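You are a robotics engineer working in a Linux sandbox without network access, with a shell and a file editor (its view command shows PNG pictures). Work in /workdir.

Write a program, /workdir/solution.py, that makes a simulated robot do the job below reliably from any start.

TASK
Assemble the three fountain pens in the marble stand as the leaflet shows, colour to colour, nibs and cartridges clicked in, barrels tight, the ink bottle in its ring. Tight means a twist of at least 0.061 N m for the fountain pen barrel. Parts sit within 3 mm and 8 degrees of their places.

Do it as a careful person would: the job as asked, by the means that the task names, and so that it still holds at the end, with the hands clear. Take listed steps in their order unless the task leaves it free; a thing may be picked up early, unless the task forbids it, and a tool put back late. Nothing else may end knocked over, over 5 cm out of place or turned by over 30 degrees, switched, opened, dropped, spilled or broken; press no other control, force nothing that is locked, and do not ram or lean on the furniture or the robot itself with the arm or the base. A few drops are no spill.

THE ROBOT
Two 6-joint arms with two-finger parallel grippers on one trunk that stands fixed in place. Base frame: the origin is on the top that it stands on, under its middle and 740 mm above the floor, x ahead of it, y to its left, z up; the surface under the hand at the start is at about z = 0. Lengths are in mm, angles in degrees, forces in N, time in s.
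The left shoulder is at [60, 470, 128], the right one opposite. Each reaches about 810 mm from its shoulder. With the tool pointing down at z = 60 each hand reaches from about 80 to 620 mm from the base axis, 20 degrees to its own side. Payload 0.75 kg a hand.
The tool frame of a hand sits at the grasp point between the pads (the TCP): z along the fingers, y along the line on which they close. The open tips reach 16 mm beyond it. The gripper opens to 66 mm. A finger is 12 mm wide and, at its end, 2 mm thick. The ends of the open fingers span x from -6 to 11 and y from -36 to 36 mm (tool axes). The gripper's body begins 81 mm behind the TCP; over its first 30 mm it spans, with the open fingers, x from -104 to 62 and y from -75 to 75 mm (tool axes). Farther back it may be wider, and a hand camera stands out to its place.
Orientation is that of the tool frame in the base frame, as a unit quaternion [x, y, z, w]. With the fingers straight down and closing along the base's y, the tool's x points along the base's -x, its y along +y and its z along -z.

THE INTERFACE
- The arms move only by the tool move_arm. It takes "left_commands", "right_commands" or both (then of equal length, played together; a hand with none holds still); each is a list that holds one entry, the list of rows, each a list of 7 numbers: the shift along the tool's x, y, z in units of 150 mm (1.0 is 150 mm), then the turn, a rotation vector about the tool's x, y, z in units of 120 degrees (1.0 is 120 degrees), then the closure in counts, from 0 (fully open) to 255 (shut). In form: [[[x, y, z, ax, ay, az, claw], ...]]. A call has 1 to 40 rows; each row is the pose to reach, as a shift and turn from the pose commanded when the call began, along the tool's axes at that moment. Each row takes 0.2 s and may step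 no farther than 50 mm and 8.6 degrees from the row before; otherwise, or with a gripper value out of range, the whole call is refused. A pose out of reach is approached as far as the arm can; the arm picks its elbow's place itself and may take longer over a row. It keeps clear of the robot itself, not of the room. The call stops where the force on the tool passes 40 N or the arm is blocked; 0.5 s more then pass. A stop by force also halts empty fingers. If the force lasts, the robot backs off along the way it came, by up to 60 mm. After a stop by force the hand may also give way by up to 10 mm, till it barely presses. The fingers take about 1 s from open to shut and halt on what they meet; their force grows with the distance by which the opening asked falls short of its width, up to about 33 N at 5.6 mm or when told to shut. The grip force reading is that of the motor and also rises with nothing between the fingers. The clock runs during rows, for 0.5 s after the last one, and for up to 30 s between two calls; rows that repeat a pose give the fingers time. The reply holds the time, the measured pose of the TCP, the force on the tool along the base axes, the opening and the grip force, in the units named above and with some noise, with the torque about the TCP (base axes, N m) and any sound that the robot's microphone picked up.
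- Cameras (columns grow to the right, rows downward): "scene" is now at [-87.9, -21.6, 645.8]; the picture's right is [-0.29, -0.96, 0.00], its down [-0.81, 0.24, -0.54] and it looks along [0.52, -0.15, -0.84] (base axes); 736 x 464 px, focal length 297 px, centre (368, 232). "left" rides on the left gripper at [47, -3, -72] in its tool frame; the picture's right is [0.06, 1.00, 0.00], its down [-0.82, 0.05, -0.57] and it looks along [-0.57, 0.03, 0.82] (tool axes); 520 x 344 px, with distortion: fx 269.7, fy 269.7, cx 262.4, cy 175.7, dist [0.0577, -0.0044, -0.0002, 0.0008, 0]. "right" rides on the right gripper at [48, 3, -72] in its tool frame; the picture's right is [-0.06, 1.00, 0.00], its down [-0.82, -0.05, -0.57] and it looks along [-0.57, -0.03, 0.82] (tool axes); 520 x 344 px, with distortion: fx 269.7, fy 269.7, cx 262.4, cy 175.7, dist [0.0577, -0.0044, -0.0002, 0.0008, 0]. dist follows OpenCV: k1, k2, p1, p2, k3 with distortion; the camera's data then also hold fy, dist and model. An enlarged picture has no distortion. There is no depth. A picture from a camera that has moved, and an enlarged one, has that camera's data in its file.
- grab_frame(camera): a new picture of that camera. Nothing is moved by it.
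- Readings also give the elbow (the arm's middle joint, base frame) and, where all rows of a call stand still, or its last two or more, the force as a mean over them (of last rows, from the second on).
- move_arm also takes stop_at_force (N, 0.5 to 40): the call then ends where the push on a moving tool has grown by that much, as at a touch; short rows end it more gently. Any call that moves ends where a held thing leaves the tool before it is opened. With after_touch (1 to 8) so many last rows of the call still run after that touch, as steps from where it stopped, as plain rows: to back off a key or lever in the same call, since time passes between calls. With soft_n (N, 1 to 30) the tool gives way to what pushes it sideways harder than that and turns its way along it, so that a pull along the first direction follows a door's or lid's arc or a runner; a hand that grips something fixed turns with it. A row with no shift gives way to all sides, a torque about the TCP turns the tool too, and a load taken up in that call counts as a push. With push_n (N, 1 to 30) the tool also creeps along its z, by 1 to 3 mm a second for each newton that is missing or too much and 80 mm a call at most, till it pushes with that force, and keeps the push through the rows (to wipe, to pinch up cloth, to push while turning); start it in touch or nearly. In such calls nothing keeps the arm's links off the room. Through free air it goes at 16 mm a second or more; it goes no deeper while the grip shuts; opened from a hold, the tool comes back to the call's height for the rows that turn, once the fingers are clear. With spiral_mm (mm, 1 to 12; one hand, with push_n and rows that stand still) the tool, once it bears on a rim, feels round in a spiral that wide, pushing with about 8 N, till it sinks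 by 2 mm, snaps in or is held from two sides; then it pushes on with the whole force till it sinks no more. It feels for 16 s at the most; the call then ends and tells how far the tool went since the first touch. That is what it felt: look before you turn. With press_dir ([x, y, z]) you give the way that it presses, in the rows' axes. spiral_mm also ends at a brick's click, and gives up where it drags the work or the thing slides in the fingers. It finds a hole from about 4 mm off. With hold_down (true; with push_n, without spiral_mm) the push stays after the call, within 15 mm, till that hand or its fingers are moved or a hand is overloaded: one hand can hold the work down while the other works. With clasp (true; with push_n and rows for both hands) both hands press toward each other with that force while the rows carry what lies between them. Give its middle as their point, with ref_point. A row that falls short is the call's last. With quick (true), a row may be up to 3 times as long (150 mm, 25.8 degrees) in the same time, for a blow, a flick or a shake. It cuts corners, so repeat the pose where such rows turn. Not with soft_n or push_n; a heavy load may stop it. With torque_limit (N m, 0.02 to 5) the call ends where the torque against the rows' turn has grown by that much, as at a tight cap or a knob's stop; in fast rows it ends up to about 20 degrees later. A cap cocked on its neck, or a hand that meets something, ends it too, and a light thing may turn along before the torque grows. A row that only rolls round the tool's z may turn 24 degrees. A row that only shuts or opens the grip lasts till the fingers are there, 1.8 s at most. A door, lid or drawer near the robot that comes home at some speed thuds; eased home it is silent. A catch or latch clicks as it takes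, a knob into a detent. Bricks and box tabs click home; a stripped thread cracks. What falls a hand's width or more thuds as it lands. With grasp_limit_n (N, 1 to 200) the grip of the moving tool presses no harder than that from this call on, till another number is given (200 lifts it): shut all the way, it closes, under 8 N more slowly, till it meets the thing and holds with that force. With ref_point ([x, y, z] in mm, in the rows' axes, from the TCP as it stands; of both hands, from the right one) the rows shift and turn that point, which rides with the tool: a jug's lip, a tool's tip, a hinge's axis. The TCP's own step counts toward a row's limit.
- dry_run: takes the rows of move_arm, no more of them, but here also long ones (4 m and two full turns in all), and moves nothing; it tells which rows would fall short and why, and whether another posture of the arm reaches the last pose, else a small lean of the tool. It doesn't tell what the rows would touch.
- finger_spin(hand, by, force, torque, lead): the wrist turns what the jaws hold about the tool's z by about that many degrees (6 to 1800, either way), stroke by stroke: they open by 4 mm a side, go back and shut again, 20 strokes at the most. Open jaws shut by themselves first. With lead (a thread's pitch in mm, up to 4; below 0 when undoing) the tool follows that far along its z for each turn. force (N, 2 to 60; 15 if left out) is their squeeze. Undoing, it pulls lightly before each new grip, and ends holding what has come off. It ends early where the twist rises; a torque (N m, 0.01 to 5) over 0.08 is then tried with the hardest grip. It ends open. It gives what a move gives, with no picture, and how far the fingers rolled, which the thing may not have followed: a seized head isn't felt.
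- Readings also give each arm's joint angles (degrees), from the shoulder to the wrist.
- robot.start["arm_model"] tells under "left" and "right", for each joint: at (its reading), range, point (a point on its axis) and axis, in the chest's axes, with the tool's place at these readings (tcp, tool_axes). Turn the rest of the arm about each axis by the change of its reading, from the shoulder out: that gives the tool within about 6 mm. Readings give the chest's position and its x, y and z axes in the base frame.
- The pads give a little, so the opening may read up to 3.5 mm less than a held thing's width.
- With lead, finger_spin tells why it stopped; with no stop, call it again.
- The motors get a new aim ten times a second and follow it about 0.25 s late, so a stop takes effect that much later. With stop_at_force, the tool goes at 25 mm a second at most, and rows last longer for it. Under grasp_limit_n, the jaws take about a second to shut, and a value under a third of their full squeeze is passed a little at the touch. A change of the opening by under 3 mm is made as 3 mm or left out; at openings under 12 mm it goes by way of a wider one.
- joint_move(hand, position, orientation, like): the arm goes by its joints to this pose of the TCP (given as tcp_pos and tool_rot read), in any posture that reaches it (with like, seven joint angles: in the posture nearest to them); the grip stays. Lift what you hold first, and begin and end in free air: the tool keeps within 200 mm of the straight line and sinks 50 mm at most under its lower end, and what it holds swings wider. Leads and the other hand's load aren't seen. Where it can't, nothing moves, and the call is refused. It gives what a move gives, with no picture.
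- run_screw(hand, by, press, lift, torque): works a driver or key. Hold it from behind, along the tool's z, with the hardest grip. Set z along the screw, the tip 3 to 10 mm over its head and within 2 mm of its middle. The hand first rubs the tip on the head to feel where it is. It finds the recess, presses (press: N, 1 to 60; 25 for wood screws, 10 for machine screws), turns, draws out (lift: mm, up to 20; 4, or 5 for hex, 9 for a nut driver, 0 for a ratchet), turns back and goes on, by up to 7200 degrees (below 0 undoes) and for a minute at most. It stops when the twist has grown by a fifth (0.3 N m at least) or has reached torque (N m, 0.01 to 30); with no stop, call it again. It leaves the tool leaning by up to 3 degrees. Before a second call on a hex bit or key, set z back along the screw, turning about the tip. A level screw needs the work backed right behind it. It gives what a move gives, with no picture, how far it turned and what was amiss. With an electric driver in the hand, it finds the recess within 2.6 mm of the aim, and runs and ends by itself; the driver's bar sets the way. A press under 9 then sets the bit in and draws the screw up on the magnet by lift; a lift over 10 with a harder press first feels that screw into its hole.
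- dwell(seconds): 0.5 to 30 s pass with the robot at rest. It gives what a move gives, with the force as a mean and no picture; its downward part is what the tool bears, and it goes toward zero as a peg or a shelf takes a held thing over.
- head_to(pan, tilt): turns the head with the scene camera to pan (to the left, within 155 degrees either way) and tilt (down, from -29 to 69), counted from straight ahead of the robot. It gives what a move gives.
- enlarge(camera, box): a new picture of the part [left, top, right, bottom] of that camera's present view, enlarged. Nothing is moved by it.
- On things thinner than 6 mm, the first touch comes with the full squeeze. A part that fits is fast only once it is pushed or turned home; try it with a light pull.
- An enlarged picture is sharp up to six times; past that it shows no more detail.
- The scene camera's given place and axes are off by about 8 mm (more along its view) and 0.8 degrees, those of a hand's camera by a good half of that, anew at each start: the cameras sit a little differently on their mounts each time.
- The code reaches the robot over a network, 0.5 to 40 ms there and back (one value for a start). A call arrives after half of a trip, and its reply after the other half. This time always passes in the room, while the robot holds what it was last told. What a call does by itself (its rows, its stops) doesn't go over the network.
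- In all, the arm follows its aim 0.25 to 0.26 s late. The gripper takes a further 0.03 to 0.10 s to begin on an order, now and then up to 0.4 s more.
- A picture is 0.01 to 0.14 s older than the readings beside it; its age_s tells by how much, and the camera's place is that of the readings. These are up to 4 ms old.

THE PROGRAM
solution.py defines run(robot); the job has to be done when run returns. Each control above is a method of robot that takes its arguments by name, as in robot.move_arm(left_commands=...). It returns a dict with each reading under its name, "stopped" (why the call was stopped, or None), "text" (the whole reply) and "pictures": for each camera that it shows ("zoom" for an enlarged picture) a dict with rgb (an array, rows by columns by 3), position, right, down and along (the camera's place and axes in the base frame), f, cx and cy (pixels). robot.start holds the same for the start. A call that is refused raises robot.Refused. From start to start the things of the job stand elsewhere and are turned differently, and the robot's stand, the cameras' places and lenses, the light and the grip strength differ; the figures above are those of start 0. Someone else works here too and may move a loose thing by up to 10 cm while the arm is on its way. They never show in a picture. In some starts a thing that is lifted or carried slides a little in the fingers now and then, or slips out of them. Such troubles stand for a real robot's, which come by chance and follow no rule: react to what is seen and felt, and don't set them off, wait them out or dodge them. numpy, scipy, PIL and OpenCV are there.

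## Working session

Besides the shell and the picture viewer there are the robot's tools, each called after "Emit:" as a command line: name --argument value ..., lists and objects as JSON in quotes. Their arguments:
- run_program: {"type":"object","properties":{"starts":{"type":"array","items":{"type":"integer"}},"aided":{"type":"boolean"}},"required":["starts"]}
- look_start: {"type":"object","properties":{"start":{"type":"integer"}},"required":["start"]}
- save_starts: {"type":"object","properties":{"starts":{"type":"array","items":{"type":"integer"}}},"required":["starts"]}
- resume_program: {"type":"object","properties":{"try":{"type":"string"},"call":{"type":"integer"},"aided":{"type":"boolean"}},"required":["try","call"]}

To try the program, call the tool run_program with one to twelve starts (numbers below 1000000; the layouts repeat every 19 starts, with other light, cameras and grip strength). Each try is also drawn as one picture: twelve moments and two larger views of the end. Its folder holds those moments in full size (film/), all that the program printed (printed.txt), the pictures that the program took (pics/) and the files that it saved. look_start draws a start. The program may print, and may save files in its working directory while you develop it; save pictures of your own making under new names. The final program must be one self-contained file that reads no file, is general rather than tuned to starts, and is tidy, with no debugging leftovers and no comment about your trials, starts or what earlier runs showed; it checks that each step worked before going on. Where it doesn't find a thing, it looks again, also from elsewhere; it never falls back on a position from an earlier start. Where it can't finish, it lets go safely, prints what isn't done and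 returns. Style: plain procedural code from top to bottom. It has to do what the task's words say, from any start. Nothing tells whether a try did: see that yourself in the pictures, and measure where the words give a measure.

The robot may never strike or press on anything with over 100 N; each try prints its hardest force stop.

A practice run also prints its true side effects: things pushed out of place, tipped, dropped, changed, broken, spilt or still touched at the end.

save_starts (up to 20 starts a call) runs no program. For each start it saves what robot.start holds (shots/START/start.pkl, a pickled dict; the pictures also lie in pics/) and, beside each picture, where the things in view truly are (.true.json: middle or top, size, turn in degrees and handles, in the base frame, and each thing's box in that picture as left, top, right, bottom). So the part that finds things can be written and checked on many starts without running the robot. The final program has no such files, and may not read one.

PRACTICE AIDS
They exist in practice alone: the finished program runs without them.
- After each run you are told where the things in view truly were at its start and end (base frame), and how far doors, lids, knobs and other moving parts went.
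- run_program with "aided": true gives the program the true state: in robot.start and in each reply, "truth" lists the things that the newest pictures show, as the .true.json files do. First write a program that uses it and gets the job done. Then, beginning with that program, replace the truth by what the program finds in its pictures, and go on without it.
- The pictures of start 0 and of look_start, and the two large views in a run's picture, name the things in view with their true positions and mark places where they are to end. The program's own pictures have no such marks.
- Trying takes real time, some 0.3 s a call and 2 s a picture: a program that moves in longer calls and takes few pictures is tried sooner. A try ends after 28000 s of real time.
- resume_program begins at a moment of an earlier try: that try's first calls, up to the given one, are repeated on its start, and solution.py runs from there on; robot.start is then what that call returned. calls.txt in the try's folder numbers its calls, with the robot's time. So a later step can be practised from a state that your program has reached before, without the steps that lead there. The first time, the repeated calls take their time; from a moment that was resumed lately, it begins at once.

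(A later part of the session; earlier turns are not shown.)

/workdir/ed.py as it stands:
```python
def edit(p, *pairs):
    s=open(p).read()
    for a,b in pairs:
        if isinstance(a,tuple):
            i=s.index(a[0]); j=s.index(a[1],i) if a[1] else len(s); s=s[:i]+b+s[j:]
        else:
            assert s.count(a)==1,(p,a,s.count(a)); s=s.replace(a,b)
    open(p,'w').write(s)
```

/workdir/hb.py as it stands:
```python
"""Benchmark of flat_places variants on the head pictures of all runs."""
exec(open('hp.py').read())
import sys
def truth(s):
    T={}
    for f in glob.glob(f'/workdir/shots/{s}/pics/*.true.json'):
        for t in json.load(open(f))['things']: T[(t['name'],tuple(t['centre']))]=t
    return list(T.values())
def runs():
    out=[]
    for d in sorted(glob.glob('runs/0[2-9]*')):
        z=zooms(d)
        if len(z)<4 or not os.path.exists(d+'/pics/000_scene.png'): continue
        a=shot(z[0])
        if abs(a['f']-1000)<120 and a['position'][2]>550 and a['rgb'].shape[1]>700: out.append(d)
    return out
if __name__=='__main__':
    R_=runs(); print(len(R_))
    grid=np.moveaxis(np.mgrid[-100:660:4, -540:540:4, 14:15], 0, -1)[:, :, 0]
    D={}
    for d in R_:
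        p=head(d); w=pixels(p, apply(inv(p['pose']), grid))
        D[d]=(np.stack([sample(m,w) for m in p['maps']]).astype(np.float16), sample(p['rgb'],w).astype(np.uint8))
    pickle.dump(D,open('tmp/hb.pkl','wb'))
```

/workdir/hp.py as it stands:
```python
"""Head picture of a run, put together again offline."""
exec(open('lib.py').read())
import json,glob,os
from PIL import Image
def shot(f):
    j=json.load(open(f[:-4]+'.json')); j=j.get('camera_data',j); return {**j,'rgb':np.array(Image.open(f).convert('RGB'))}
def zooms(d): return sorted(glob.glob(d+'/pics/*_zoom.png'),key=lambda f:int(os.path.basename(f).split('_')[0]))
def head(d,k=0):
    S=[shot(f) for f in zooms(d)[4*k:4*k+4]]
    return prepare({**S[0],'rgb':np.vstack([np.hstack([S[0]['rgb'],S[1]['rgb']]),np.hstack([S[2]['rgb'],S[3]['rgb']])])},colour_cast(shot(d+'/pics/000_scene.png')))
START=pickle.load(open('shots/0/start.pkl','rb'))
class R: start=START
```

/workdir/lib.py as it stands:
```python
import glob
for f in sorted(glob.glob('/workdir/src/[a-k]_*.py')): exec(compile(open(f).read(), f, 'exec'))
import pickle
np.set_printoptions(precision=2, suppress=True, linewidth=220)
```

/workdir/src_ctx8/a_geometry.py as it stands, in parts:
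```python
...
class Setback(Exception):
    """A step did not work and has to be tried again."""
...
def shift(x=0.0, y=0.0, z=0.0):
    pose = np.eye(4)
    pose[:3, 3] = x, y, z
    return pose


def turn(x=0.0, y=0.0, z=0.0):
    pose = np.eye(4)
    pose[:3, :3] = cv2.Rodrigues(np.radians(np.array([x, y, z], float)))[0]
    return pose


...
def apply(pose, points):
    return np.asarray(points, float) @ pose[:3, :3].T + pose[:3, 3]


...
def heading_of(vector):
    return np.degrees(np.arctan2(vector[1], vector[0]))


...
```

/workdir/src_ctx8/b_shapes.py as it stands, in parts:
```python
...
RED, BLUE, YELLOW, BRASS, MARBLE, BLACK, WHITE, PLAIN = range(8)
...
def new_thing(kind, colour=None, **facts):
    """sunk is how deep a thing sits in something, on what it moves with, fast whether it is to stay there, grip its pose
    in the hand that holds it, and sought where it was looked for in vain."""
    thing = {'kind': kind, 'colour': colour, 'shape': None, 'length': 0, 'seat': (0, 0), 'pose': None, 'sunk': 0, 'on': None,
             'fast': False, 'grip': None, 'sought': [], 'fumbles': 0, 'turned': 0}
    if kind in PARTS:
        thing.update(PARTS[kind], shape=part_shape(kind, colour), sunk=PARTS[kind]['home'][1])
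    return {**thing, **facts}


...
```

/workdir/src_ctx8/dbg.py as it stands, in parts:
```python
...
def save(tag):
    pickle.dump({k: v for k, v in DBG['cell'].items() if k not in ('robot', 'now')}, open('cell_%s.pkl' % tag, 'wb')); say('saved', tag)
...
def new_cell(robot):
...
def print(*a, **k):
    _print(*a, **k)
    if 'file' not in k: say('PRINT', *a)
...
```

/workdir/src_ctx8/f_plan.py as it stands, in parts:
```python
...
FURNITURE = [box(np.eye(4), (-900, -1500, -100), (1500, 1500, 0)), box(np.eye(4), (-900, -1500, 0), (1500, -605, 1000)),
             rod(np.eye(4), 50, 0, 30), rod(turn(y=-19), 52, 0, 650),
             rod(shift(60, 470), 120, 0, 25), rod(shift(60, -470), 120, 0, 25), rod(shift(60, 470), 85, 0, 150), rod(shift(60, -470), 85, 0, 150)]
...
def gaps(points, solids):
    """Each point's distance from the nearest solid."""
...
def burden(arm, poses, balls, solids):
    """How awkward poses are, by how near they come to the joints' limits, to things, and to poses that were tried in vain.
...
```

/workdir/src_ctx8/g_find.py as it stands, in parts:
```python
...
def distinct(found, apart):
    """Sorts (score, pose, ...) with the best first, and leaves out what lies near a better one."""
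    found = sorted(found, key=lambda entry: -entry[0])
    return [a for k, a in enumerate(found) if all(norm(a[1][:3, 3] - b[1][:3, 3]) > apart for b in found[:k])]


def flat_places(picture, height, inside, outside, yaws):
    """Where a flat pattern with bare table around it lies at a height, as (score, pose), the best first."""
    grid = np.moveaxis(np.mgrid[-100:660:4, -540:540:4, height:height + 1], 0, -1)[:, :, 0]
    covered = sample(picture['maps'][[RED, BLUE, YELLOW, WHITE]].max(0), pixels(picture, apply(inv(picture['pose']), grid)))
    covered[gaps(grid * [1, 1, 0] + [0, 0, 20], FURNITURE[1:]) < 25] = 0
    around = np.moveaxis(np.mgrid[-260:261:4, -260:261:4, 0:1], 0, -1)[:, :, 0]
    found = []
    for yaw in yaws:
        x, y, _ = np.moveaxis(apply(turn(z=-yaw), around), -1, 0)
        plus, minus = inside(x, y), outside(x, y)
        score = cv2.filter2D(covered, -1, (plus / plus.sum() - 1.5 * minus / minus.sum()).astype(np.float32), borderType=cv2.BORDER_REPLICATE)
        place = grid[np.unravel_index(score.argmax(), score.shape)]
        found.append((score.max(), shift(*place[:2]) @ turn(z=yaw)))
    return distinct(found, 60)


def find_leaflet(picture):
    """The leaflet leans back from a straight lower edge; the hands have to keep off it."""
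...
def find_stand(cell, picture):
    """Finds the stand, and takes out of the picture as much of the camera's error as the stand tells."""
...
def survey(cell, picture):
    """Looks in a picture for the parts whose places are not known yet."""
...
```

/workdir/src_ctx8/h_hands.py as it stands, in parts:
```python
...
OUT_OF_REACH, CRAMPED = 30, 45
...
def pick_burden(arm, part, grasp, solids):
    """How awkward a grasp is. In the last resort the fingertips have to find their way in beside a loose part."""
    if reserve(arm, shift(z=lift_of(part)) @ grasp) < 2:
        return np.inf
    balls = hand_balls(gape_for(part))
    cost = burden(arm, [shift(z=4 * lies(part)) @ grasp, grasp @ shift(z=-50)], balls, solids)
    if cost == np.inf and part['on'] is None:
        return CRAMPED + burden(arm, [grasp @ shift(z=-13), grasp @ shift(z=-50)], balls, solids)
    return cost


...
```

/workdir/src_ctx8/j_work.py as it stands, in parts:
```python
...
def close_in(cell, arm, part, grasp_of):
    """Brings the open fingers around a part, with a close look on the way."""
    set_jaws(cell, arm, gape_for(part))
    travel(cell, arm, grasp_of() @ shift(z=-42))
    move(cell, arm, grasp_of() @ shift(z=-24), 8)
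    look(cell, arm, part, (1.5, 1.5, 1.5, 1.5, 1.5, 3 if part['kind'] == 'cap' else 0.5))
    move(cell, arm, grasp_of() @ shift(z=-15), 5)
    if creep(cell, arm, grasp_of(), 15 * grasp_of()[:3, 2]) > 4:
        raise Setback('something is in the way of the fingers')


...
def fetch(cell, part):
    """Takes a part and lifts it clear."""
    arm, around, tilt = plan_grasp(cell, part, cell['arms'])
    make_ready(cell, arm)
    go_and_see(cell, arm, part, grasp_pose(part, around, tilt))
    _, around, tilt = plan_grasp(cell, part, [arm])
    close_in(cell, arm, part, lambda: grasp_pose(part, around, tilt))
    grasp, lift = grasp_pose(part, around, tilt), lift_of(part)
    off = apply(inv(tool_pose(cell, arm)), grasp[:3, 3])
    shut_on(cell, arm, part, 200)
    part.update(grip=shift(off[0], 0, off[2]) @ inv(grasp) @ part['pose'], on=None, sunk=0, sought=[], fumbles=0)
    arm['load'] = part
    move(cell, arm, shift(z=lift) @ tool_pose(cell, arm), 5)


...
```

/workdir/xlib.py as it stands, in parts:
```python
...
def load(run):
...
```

```bash
cd /workdir; cat > hb2.py <<'E'
exec(open('hb.py').read().split("if __name__")[0])
D=pickle.load(open('tmp/hb.pkl','rb'))
grid=np.moveaxis(np.mgrid[-100:660:4, -540:540:4, 14:15], 0, -1)[:, :, 0]
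mask=gaps(grid * [1, 1, 0] + [0, 0, 20], FURNITURE[1:]) < 25
around = np.moveaxis(np.mgrid[-144:145:4, -144:145:4, 0:1], 0, -1)[:, :, 0]
K={}
for yaw in range(0,180,4):
    x, y, _ = np.moveaxis(apply(turn(z=-yaw), around), -1, 0)
    plus=(np.abs(x) < 114) & (np.abs(y) < 38); minus=(np.abs(x) < 140) & (np.abs(y) < 64) & ((np.abs(x) > 126) | (np.abs(y) > 50))
    K[yaw]=(plus/plus.sum(),minus/minus.sum())
def places(c,w=1.5):
    c=c.astype(np.float32).copy(); c[mask]=0; found=[]
    for yaw,(p,m) in K.items():
        s=cv2.filter2D(c,-1,(p-w*m).astype(np.float32),borderType=cv2.BORDER_REPLICATE)
        pl=grid[np.unravel_index(s.argmax(),s.shape)]; found.append((s.max(),shift(*pl[:2])@turn(z=yaw)))
    return distinct(found,60)
V={'now':lambda M,rgb:places(M[[RED,BLUE,YELLOW,WHITE]].max(0)),
   'marble':lambda M,rgb:places(M[MARBLE]),
   'min':lambda M,rgb:places(np.minimum(M[MARBLE],M[WHITE])),
   'prod':lambda M,rgb:places(M[MARBLE]*M[WHITE]),
   'prod1':lambda M,rgb:places(M[MARBLE]*M[WHITE],1.0),
   'marble1':lambda M,rgb:places(M[MARBLE],1.0),
   }
res={k:[] for k in V}
for d,(M,rgb) in D.items():
    s=int(d.split('start')[1])%19; t=[t for t in truth(s) if 'stand' in t['name']][0]
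    for k,f in V.items():
        P=f(M.astype(np.float32),rgb)
        ok=[norm(p[:2,3]-t['centre'][:2])<30 and abs((heading_of(p[:3,0])-t['yaw']+90)%180-90)<7 for _,p in P]
        r=ok.index(True) if any(ok) else 9
        sc=P[r][0] if r<9 else 0; other=max([p[0] for p,o in zip(P,ok) if not o],default=0)
        res[k].append((r,sc,sc-other,d[5:]))
for k,v in res.items():
    a=np.array([x[:3] for x in v]); print(k,np.bincount(a[:,0].astype(int)),'score pct',np.percentile(a[:,1],[0,5,50]),'margin',np.percentile(a[:,2],[0,5,50]),[x[3] for x in sorted(v,key=lambda x:x[2])[:5]])
E
time python3 hb2.py
```

```text
now [109   3   1   0   0   0   0   0   0   3] score pct [0.   0.29 0.47] margin [-0.34 -0.    0.17] ['038_start70', '044_start116', '043_start116', '040_start106', '039_start84']
marble [116] score pct [0.54 0.6  0.71] margin [0.11 0.25 0.37] ['038_start70', '040_start106', '035_start68', '025_start8', '035_start57']
min [116] score pct [0.54 0.6  0.71] margin [0.04 0.23 0.35] ['040_start106', '038_start70', '030_start51', '035_start68', '040_start89']
prod [116] score pct [0.63 0.67 0.73] margin [0.07 0.28 0.37] ['040_start106', '038_start70', '035_start68', '027_start30', '035_start57']
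prod1 [115   1] score pct [0.69 0.71 0.74] margin [-0.01  0.12  0.17] ['040_start106', '035_start58', '036_start58', '027_start30', '041_start100']
marble1 [116] score pct [0.63 0.67 0.73] margin [0.01 0.12 0.19] ['040_start106', '025_start8', '038_start70', '040_start89', '038_start73']
real	1m46.237s
user	1m45.248s
sys	0m1.048s
```

```bash
cd /workdir; cat > tmp/v.py <<'E'
exec(open('hp.py').read())
D=pickle.load(open('tmp/hb.pkl','rb'))
rows=[]
for d in ['runs/038_start70','runs/040_start106','runs/043_start116','runs/035_start68']:
    M,rgb=D[d]; M=M.astype(np.float32)
    g=lambda m:np.dstack([m*255]*3).astype(np.uint8)
    rows.append(np.hstack([a[::-1,::-1] for a in (rgb,g(M[MARBLE]),g(M[WHITE]),g(M[[RED,BLUE,YELLOW,WHITE]].max(0)))]))
Image.fromarray(np.vstack(rows)).resize((1400,985)).save('tmp/m.png')
E
python3 tmp/v.py
```

```text
(no output)
```

View /workdir/tmp/m.png

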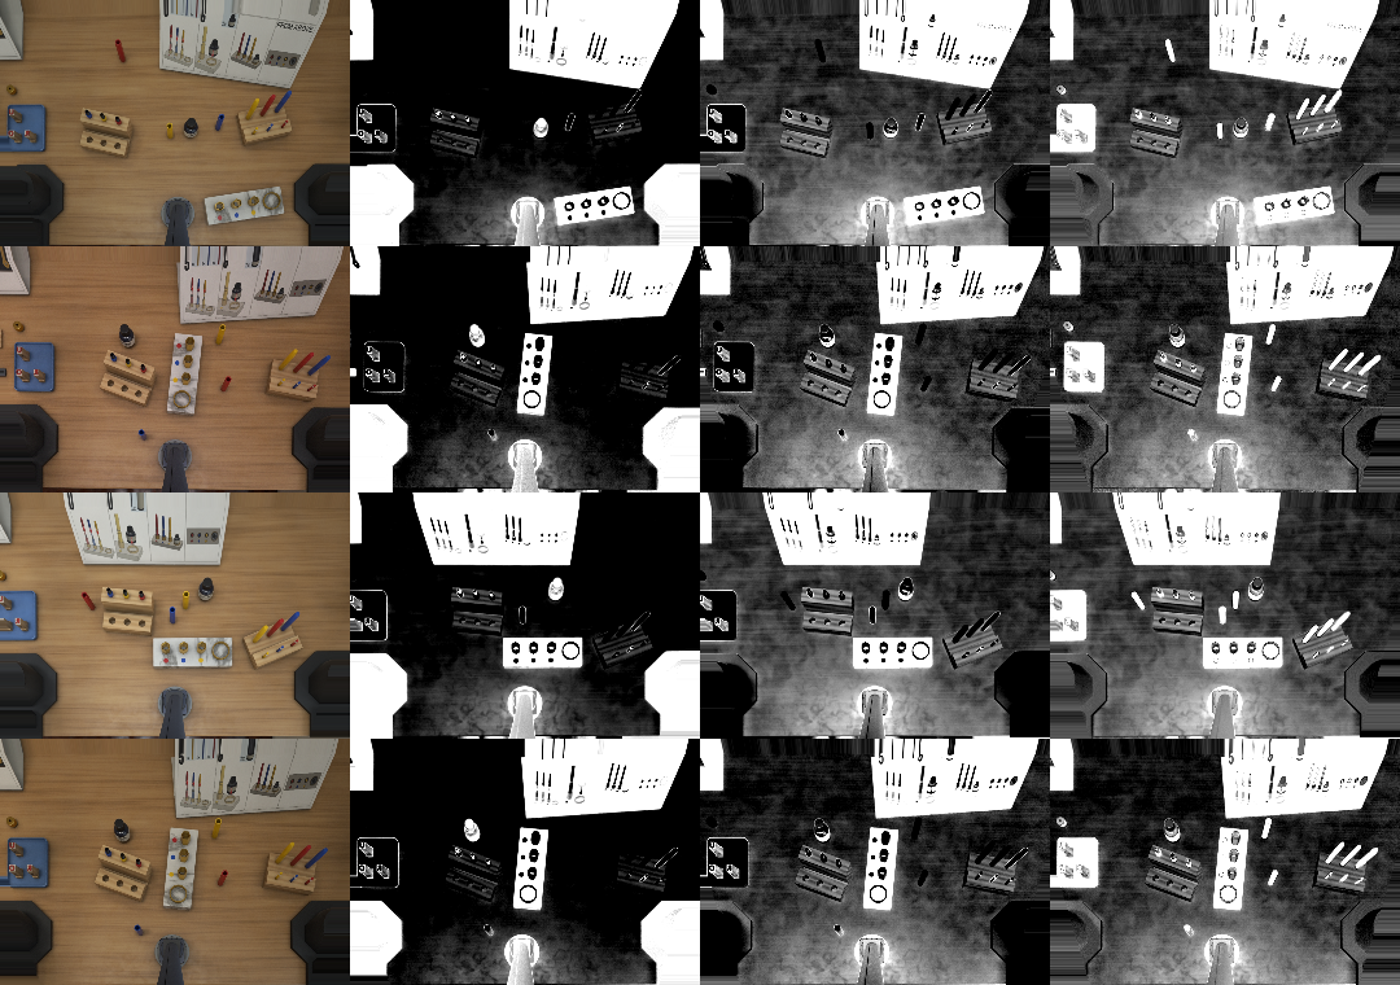

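```bash
cd /workdir; cat > tmp/e.py <<'E'
from ed import edit
edit('src/g_find.py',("picture['maps'][[RED, BLUE, YELLOW, WHITE]].max(0)","picture['maps'][[RED, BLUE, YELLOW, MARBLE]].max(0)"))
E
PYTHONPATH=. python3 tmp/e.py
cat > hb3.py <<'E'
exec(open('hb.py').read().split("if __name__")[0])
import time
NAME=dict(cap='pen cap',nib='nib section',cartridge='ink cartridge',barrel='barrel',bottle='ink bottle')
part_,n=int(sys.argv[1]),int(sys.argv[2]); out={}
_fit=fit
for d in list(pickle.load(open('tmp/hb.pkl','rb')))[part_::n]:
    t0=time.time(); s=int(d.split('start')[1])%19; T=truth(s); p=head(d); cell=new_cell(R); M=[]
    def fit(*a,**k):
        r=_fit(*a,**k); M.append(r['match']); return r
    ok=find_stand(cell,p); fit=_fit
    rec={'layout':s,'ok':ok,'M':np.round(sorted(M)[::-1][:2],2),'first':np.argmax(M)//2}
    if ok:
        cell['leaflet']['pose']=L=find_leaflet(p); survey(cell,p); st=cell['stand']
        ts=[t for t in T if 'stand' in t['name']][0]; dd=st['pose'][:2,3]-ts['centre'][:2]; E=[]
        for part in cell['parts']:
            tt=np.array([t['centre'][:2] for t in T if NAME[part['kind']] in t['name']]+[[1e3,1e3]])
            E.append(-1 if part['pose'] is None else int(norm(tt-(part['pose'][:2,3]-dd),axis=1).min()))
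        rec.update(d=dd,yaw=(heading_of(st['pose'][:3,0])-ts['yaw']+180)%360-180,E=E,H=[(*(h['pose'][:2,3]-dd).round(),round(heading_of(h['pose'][:3,0]))) for h in cell['things'] if h['kind']=='holder'],
          L=None if L is None else (*(L[:2,3]-dd).round(),round(heading_of(L[:3,0]))))
    rec['t']=time.time()-t0; out[d]=rec
pickle.dump(out,open(f'tmp/hb3_{part_}.pkl','wb'))
E
export OMP_NUM_THREADS=1 OPENBLAS_NUM_THREADS=1; (timeout 3000 python3 hb3.py 0 2 & timeout 3000 python3 hb3.py 1 2; wait); ls tmp/hb3*
```

```text
Still running in the background as job /tmp/bash_jobs.1000/952ee8fa7333 (pid 11458).
```

```bash
cd /workdir; cat > hb4.py <<'E'
import pickle,numpy as np
D={**pickle.load(open('tmp/hb3_0.pkl','rb')),**pickle.load(open('tmp/hb3_1.pkl','rb'))}
print('found',sum(r['ok'] for r in D.values()),len(D),'match min',sorted(float(r['M'][0]) for r in D.values())[:5],'second max',sorted(float(r['M'][1]) for r in D.values())[-5:],'cand',np.bincount([r['first'] for r in D.values()]))
for s in range(19):
    R=[(d,r) for d,r in sorted(D.items()) if r['layout']==s and r['ok']]
    H=np.array([np.array(r['H']).ravel() if len(r['H'])==2 else [np.nan]*6 for d,r in R]); L=np.array([r['L'] or [np.nan]*3 for d,r in R])
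    print(s,len(R),'stand',max(np.abs(r['d']).max() for d,r in R).round(),max(abs(r['yaw']) for d,r in R).round(),'H',np.ptp(H,axis=0),'L',np.ptp(L,axis=0),'Emax',max(max(r['E']) for d,r in R),
      'miss',[(d[5:],[k for k,e in enumerate(r['E']) if e<0 or e>9]) for d,r in R if min(r['E'])<0 or max(r['E'])>9])
E
python3 hb4.py
```

```text
found 116 116 match min [0.69, 0.69, 0.7, 0.73, 0.74] second max [0.45, 0.45, 0.46, 0.46, 0.46] cand [116]
0 8 stand 21.0 1.0 H [4. 2. 2. 8. 5. 2.] L [10.  7.  2.] Emax 9 miss []
1 8 stand 25.0 0.0 H [1. 2. 1. 6. 2. 1.] L [4. 8. 0.] Emax 44 miss [('023_start1', [8]), ('027_start20', [8]), ('030_start39', [8]), ('035_start58', [8]), ('036_start58', [8]), ('038_start77', [8]), ('040_start96', [8]), ('043_start115', [8])]
2 8 stand 16.0 0.0 H [5. 2. 1. 5. 2. 2.] L [7. 3. 0.] Emax 4 miss []
3 7 stand 18.0 1.0 H [  8.   3. 359.   7.   3.   2.] L [5. 6. 0.] Emax 5 miss []
4 7 stand 14.0 1.0 H [7. 3. 2. 5. 2. 2.] L [ 6. 11.  2.] Emax 6 miss []
5 8 stand 16.0 1.0 H [7. 3. 2. 8. 2. 3.] L [5. 6. 2.] Emax 5 miss []
6 7 stand 22.0 1.0 H [8. 2. 1. 6. 1. 1.] L [4. 5. 0.] Emax 5 miss []
7 6 stand 17.0 1.0 H [2. 2. 1. 5. 1. 1.] L [5. 6. 0.] Emax 44 miss [('025_start7', [8]), ('027_start26', [8]), ('035_start64', [8]), ('039_start83', [8]), ('041_start102', [8]), ('043_start121', [8])]
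8 6 stand 14.0 1.0 H [3. 2. 2. 2. 0. 1.] L [ 5. 11.  2.] Emax 3 miss []
9 8 stand 16.0 1.0 H [4. 1. 1. 3. 3. 0.] L [ 8. 12.  0.] Emax 4 miss []
10 5 stand 17.0 1.0 H [4. 1. 1. 5. 2. 2.] L [1. 7. 0.] Emax 7 miss []
11 5 stand 13.0 1.0 H [6. 3. 1. 1. 0. 1.] L [6. 6. 2.] Emax 8 miss []
12 5 stand 24.0 1.0 H [7. 6. 2. 5. 3. 2.] L [8. 9. 2.] Emax 90 miss [('025_start12', [7, 8]), ('027_start31', [7, 8]), ('038_start69', [7, 8]), ('039_start88', [7, 8]), ('041_start107', [7, 8])]
13 6 stand 9.0 1.0 H [ 2.  8.  2. 16.  7.  3.] L [10. 15.  2.] Emax 11 miss [('043_start127', [0])]
14 6 stand 8.0 1.0 H [3. 1. 1. 5. 2. 2.] L [6. 9. 2.] Emax 6 miss []
15 4 stand 26.0 1.0 H [  6.   2.   1.   6.   3. 360.] L [8. 3. 0.] Emax 7 miss []
16 4 stand 12.0 1.0 H [9. 3. 3. 8. 2. 2.] L [8. 7. 2.] Emax 6 miss []
17 4 stand 13.0 1.0 H [4. 1. 1. 1. 0. 0.] L [ 6. 12.  2.] Emax 1511 miss [('030_start36', [6, 7, 8]), ('038_start74', [6, 7, 8]), ('040_start93', [6, 7, 8]), ('041_start112', [6, 7, 8])]
18 4 stand 15.0 1.0 H [3. 2. 2. 5. 2. 0.] L [ 4. 15.  0.] Emax 3 miss []
```

```bash
cd /workdir; cat > tmp/e.py <<'E'
from ed import edit
edit('src/j_work.py',("""> 4:
        raise Setback('something is in the way of the fingers')""","""> 4:
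        part['blocked'].append(grasp_of()[:3, 1])
        raise Setback('something is in the way of the fingers')"""),
("sunk=0, sought=[], fumbles=0)","sunk=0, sought=[], blocked=[], fumbles=0)"))
edit('src/b_shapes.py',("""in the hand that holds it, and sought where it was looked for in vain.\"\"\"""","""in the hand that holds it, sought where it was looked for in vain, and blocked along which lines the fingers found no room.\"\"\""""),
("'sought': [], 'fumbles': 0","'sought': [], 'blocked': [], 'fumbles': 0"))
edit('src/h_hands.py',("""        return CRAMPED + burden(arm, [grasp @ shift(z=-13), grasp @ shift(z=-50)], balls, solids)
    return cost
""","""        cost = CRAMPED + burden(arm, [grasp @ shift(z=-13), grasp @ shift(z=-50)], balls, solids)
    return cost + 6 * sum(abs(line @ grasp[:3, 1]) > 0.9 for line in part['blocked'])
"""))
E
PYTHONPATH=. python3 tmp/e.py; cat src/dbg.py | head -120; cat build.sh
```

```text
# ---- development aids
import pickle, time, os, traceback
np.set_printoptions(precision=1, suppress=True, linewidth=220)
DBG = {'n': 0, 'log': [], 'm': 0, 'truth': None, 'cell': None, 'pics': [], 'last': None, 'out': open('trace.txt', 'w'), 't0': time.time()}
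def say(*a): print('[%d]' % DBG['n'], *a, file=DBG['out'], flush=True)
_fit = fit
def fit(views, expected, spread, start, stages=STAGES):
    r = _fit(views, expected, spread, start, stages); r['view'] = views[-1]; return r
def draw(r, name):
    picture, shape, blockers = r['view']
    im = np.clip(picture['rgb'], 0, 255).astype(np.uint8).copy()
    m = in_picture(picture, outline(shape, r['pose'], blockers), r['pose'], False)
    if len(m['point']):
        m = find_edges(picture, m, 2, True); miss = misfit(picture, m, r['pose'])[0]
        for p, ok in zip(m['pixel'], (np.abs(miss) < 1) & (m['clear'] > .3)):
            cv2.circle(im, (int(p[0] * 8), int(p[1] * 8)), 5, (0, 255, 0) if ok else (255, 0, 255), -1, cv2.LINE_AA, 3)
    for c, w in (((255, 255, 255), 3), ((0, 0, 0), 1)): cv2.putText(im, '%s c%d m%.2f L%d' % (name, DBG['n'], r['match'], r['length']), (4, 16), 0, .5, c, w)
    cv2.imwrite('fit_%s.jpg' % name, im[:, :, ::-1])
class Spy:
    def __init__(s, robot): s.r = robot; s.start = robot.start; s.Refused = robot.Refused; DBG['truth'] = robot.start.get('truth')
    def __getattr__(s, name):
        def call(**k):
            c = DBG['cell']; aims = {a['name']: a['aim'] for a in c['arms']}
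            r = getattr(s.r, name)(**k); DBG['n'] += 1
            if 'truth' in r: DBG['truth'] = r['truth']
            DBG['log'].append(dict(name=name, args=k, aims=aims, r={a: b for a, b in r.items() if a not in ('pictures', 'truth')}))
            if r.get('stopped'): say('   STOP: %s' % r['stopped'][:90], r['left_tcp_pos'], r['right_tcp_pos'])
            for l in r['text'].split('\n'):
                if l.startswith('heard'): say('   ', l)
            return r
        return call
def true_of(thing, pose):
    T = DBG['truth']
    if not T: return ''
    T = T['things'] if isinstance(T, dict) else T
    c = [t for t in T if {'cap': 'pen cap'}.get(thing['kind'], thing['kind']) in t['name']]
    if not c: return ''
    mid = apply(pose, (0, 0, PARTS.get(thing['kind'], {'length': 48})['length'] / 2))
    t = min(c, key=lambda t: norm(np.array(t['centre']) - mid)); return 'est-true %s tilt %s' % (mid - t['centre'], t['tilt'])
def save(tag):
    pickle.dump({k: v for k, v in DBG['cell'].items() if k not in ('robot', 'now')}, open('cell_%s.pkl' % tag, 'wb')); say('saved', tag)
_prepare = prepare
def prepare(shot, cast):
    DBG['pics'].append((shot, cast)); return _prepare(shot, cast)
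_measure = measure
def measure(cell, arm, shape, expected, spread, blockers):
    DBG['pics'] = []; r = _measure(cell, arm, shape, expected, spread, blockers); DBG['m'] += 1; DBG['last'] = r
    if 'view' in r:
        draw(r, '%03d' % DBG['m']); t = DBG['thing']
        pickle.dump(dict(kind=t['kind'], colour=t['colour'], length=t['length'], sunk=t['sunk'], held=t is arm['load'], shots=DBG['pics'], expected=expected, spread=spread, blockers=blockers.astype(np.float32), result=r['pose'], match=r['match'], camera=tool_pose(cell, arm) @ arm['mount'], mount=arm['mount'], truth=DBG['truth']), open('m_%03d.pkl' % DBG['m'], 'wb'))
    return r
_look = look
def look(cell, arm, thing, doubt, *a, **k):
    DBG['thing'] = thing; p = thing['pose']; h = (0, 0, thing['length'])
    try: return _look(cell, arm, thing, doubt, *a, **k)
    finally: say('  look #%d %s m%.2f L%d moved %s lean %s yaw %.1f' % (DBG['m'], name_of(thing), DBG['last']['match'], DBG['last'].get('length', 0), apply(thing['pose'], h) - apply(p, h), np.degrees(thing['pose'][:2, 2]), to_twist(inv(p) @ thing['pose'])[5]), true_of(thing, thing['pose']))
_look_at_load = look_at_load
def look_at_load(cell, arm, *a, **k):
    t = DBG['thing'] = arm['load']; g = t['grip']
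    try: return _look_at_load(cell, arm, *a, **k)
    finally: say('  load #%d m%.2f tip moved %s turn %s' % (DBG['m'], DBG['last']['match'], (t['grip'] - g)[:3, 3], to_twist(t['grip'] @ inv(g))[3:]), true_of(t, tool_pose(cell, arm) @ t['grip']))
def state(cell, arm):
    r = cell['now']; h = arm['name']; return 'F %s w %.1f g %.0f' % (np.array(r[h + '_force']), r[h + '_width'], r[h + '_grasp_force'])
def traced(name, after=None, before=None):
    f = globals()[name]
    def g(*a, **k):
        if before: say(name, before(*a, **k))
        r = f(*a, **k)
        if after: say('  ' + name, after(r, *a, **k))
        return r
    globals()[name] = g
def at_seat(cell, arm, seat): return '%s %s' % (to_twist(inv(seat) @ tool_pose(cell, arm) @ arm['load']['grip']), state(cell, arm))
_persist = persist
def persist(cell, name, step, *a):
    if DBG.get('skip'):
        if name.replace(' ', '_') != DBG['skip']: return True
        DBG['skip'] = None
    if a: save(name.replace(' ', '_')); say('===', name, 't=%.0f real %.0f' % (cell['now']['clock'], time.time() - DBG['t0']))
    if a and not cell['missing']: plan_trouble(cell, a[0])
    r = _persist(cell, name, step, *a)
    if not r and CONF.get('stop'): raise SystemError('gave up')
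    return r
CONF = eval(open('/workdir/conf.txt').read())
def plan_trouble(cell, part):
    rng = np.random.default_rng([int(1000 * abs(cell['first_pictures']['scene']['position'][0])), CONF.get('seed', 0), len(part['kind']), part['colour']])
    DBG['drop'] = None
    if rng.random() < CONF.get('drop', {}).get(part['kind'], 0):
        DBG['drop'] = ('creep', rng.integers(0, 14)) if rng.random() < CONF.get('creep', 0.25) else ('travel', rng.random() ** 1.5)
    if rng.random() < CONF.get('move', {}).get(part['kind'], 0):
        d = turn(z=rng.random() * 360)[:2, 0] * rng.uniform(30, 100); say('BELIEF MOVED', d); seen_at(cell, part, shift(*d) @ part['pose'])
_follow = follow
def follow(cell, arm, path, settle=0):
    d = DBG.get('drop'); load = arm['load']
    if d and load and d[0] == 'creep' and DBG.get('creeping'): DBG['drop'] = 'creep', d[1] - 1
    if d and load and (settle and d[0] == 'travel' or d[0] == 'creep' and DBG.get('creeping') and d[1] <= 0):
        k = int(d[1] * (len(path) - 1)) if settle else 0; DBG['drop'] = None
        if k: _follow(cell, arm, path[:k])
        say('DROP', name_of(load), d, 'at', (tool_pose(cell, arm) @ load['grip'])[:3, 3])
        arm['load'] = None; arm['claw'] = int(255 * (1 - (load['width'] + 8) / 66)); _follow(cell, arm, path[k:k + 4], 2); set_jaws(cell, arm, 0); arm['load'] = load
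        raise Setback('dropped on purpose')
    _follow(cell, arm, path, settle)
_creep = creep
def creep(*a):
    DBG['creeping'] = True
    try: return _creep(*a)
    finally: DBG['creeping'] = False
def truths(thing):
    T = DBG['truth'] or []; T = T['things'] if isinstance(T, dict) else T
    return [t for t in T if {'cap': 'pen cap'}.get(thing['kind'], thing['kind']) in t['name']]
_sightings = sightings
def sightings(picture, part, postures, solids):
    t0 = time.time(); r = _sightings(picture, part, postures, solids)
    if len(postures) > 2 or len(postures) > 1 and r:
        cv2.imwrite('search_%d.jpg' % DBG['n'], np.clip(picture['rgb'], 0, 255).astype(np.uint8)[:, :, ::-1])
        pickle.dump(dict(shots=DBG['pics'][-1], pose=picture['pose'], part={**part, 'on': None}, solids=solids, truth=DBG['truth']), open('search_%d.pkl' % DBG['n'], 'wb'))
        say('  sightings %.0fs' % (time.time() - t0), *['%.2f %s %s |' % (s, apply(p, (0, 0, part['length'] / 2)), 'head %d' % heading_of(p[:3, 2]) if lean_of(p) > 30 else 'up') for s, p, _ in r[:3]])
        say('  truth', *[(t['centre'], t['tilt'], t['yaw']) for t in truths(part) if t['tilt'] > 5])
    return r
#!/bin/sh
cd /workdir/src; cat [a-k]_*.py "$@" > ../solution.py; python3 -m py_compile ../solution.py
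```

```bash
cd /workdir; cat conf.txt; ls resume.txt 2>/dev/null; ./build.sh dbg.py; mkdir -p src_ctx9 && cp src/*.py src_ctx9/
```

```text
{'stop': True}
```

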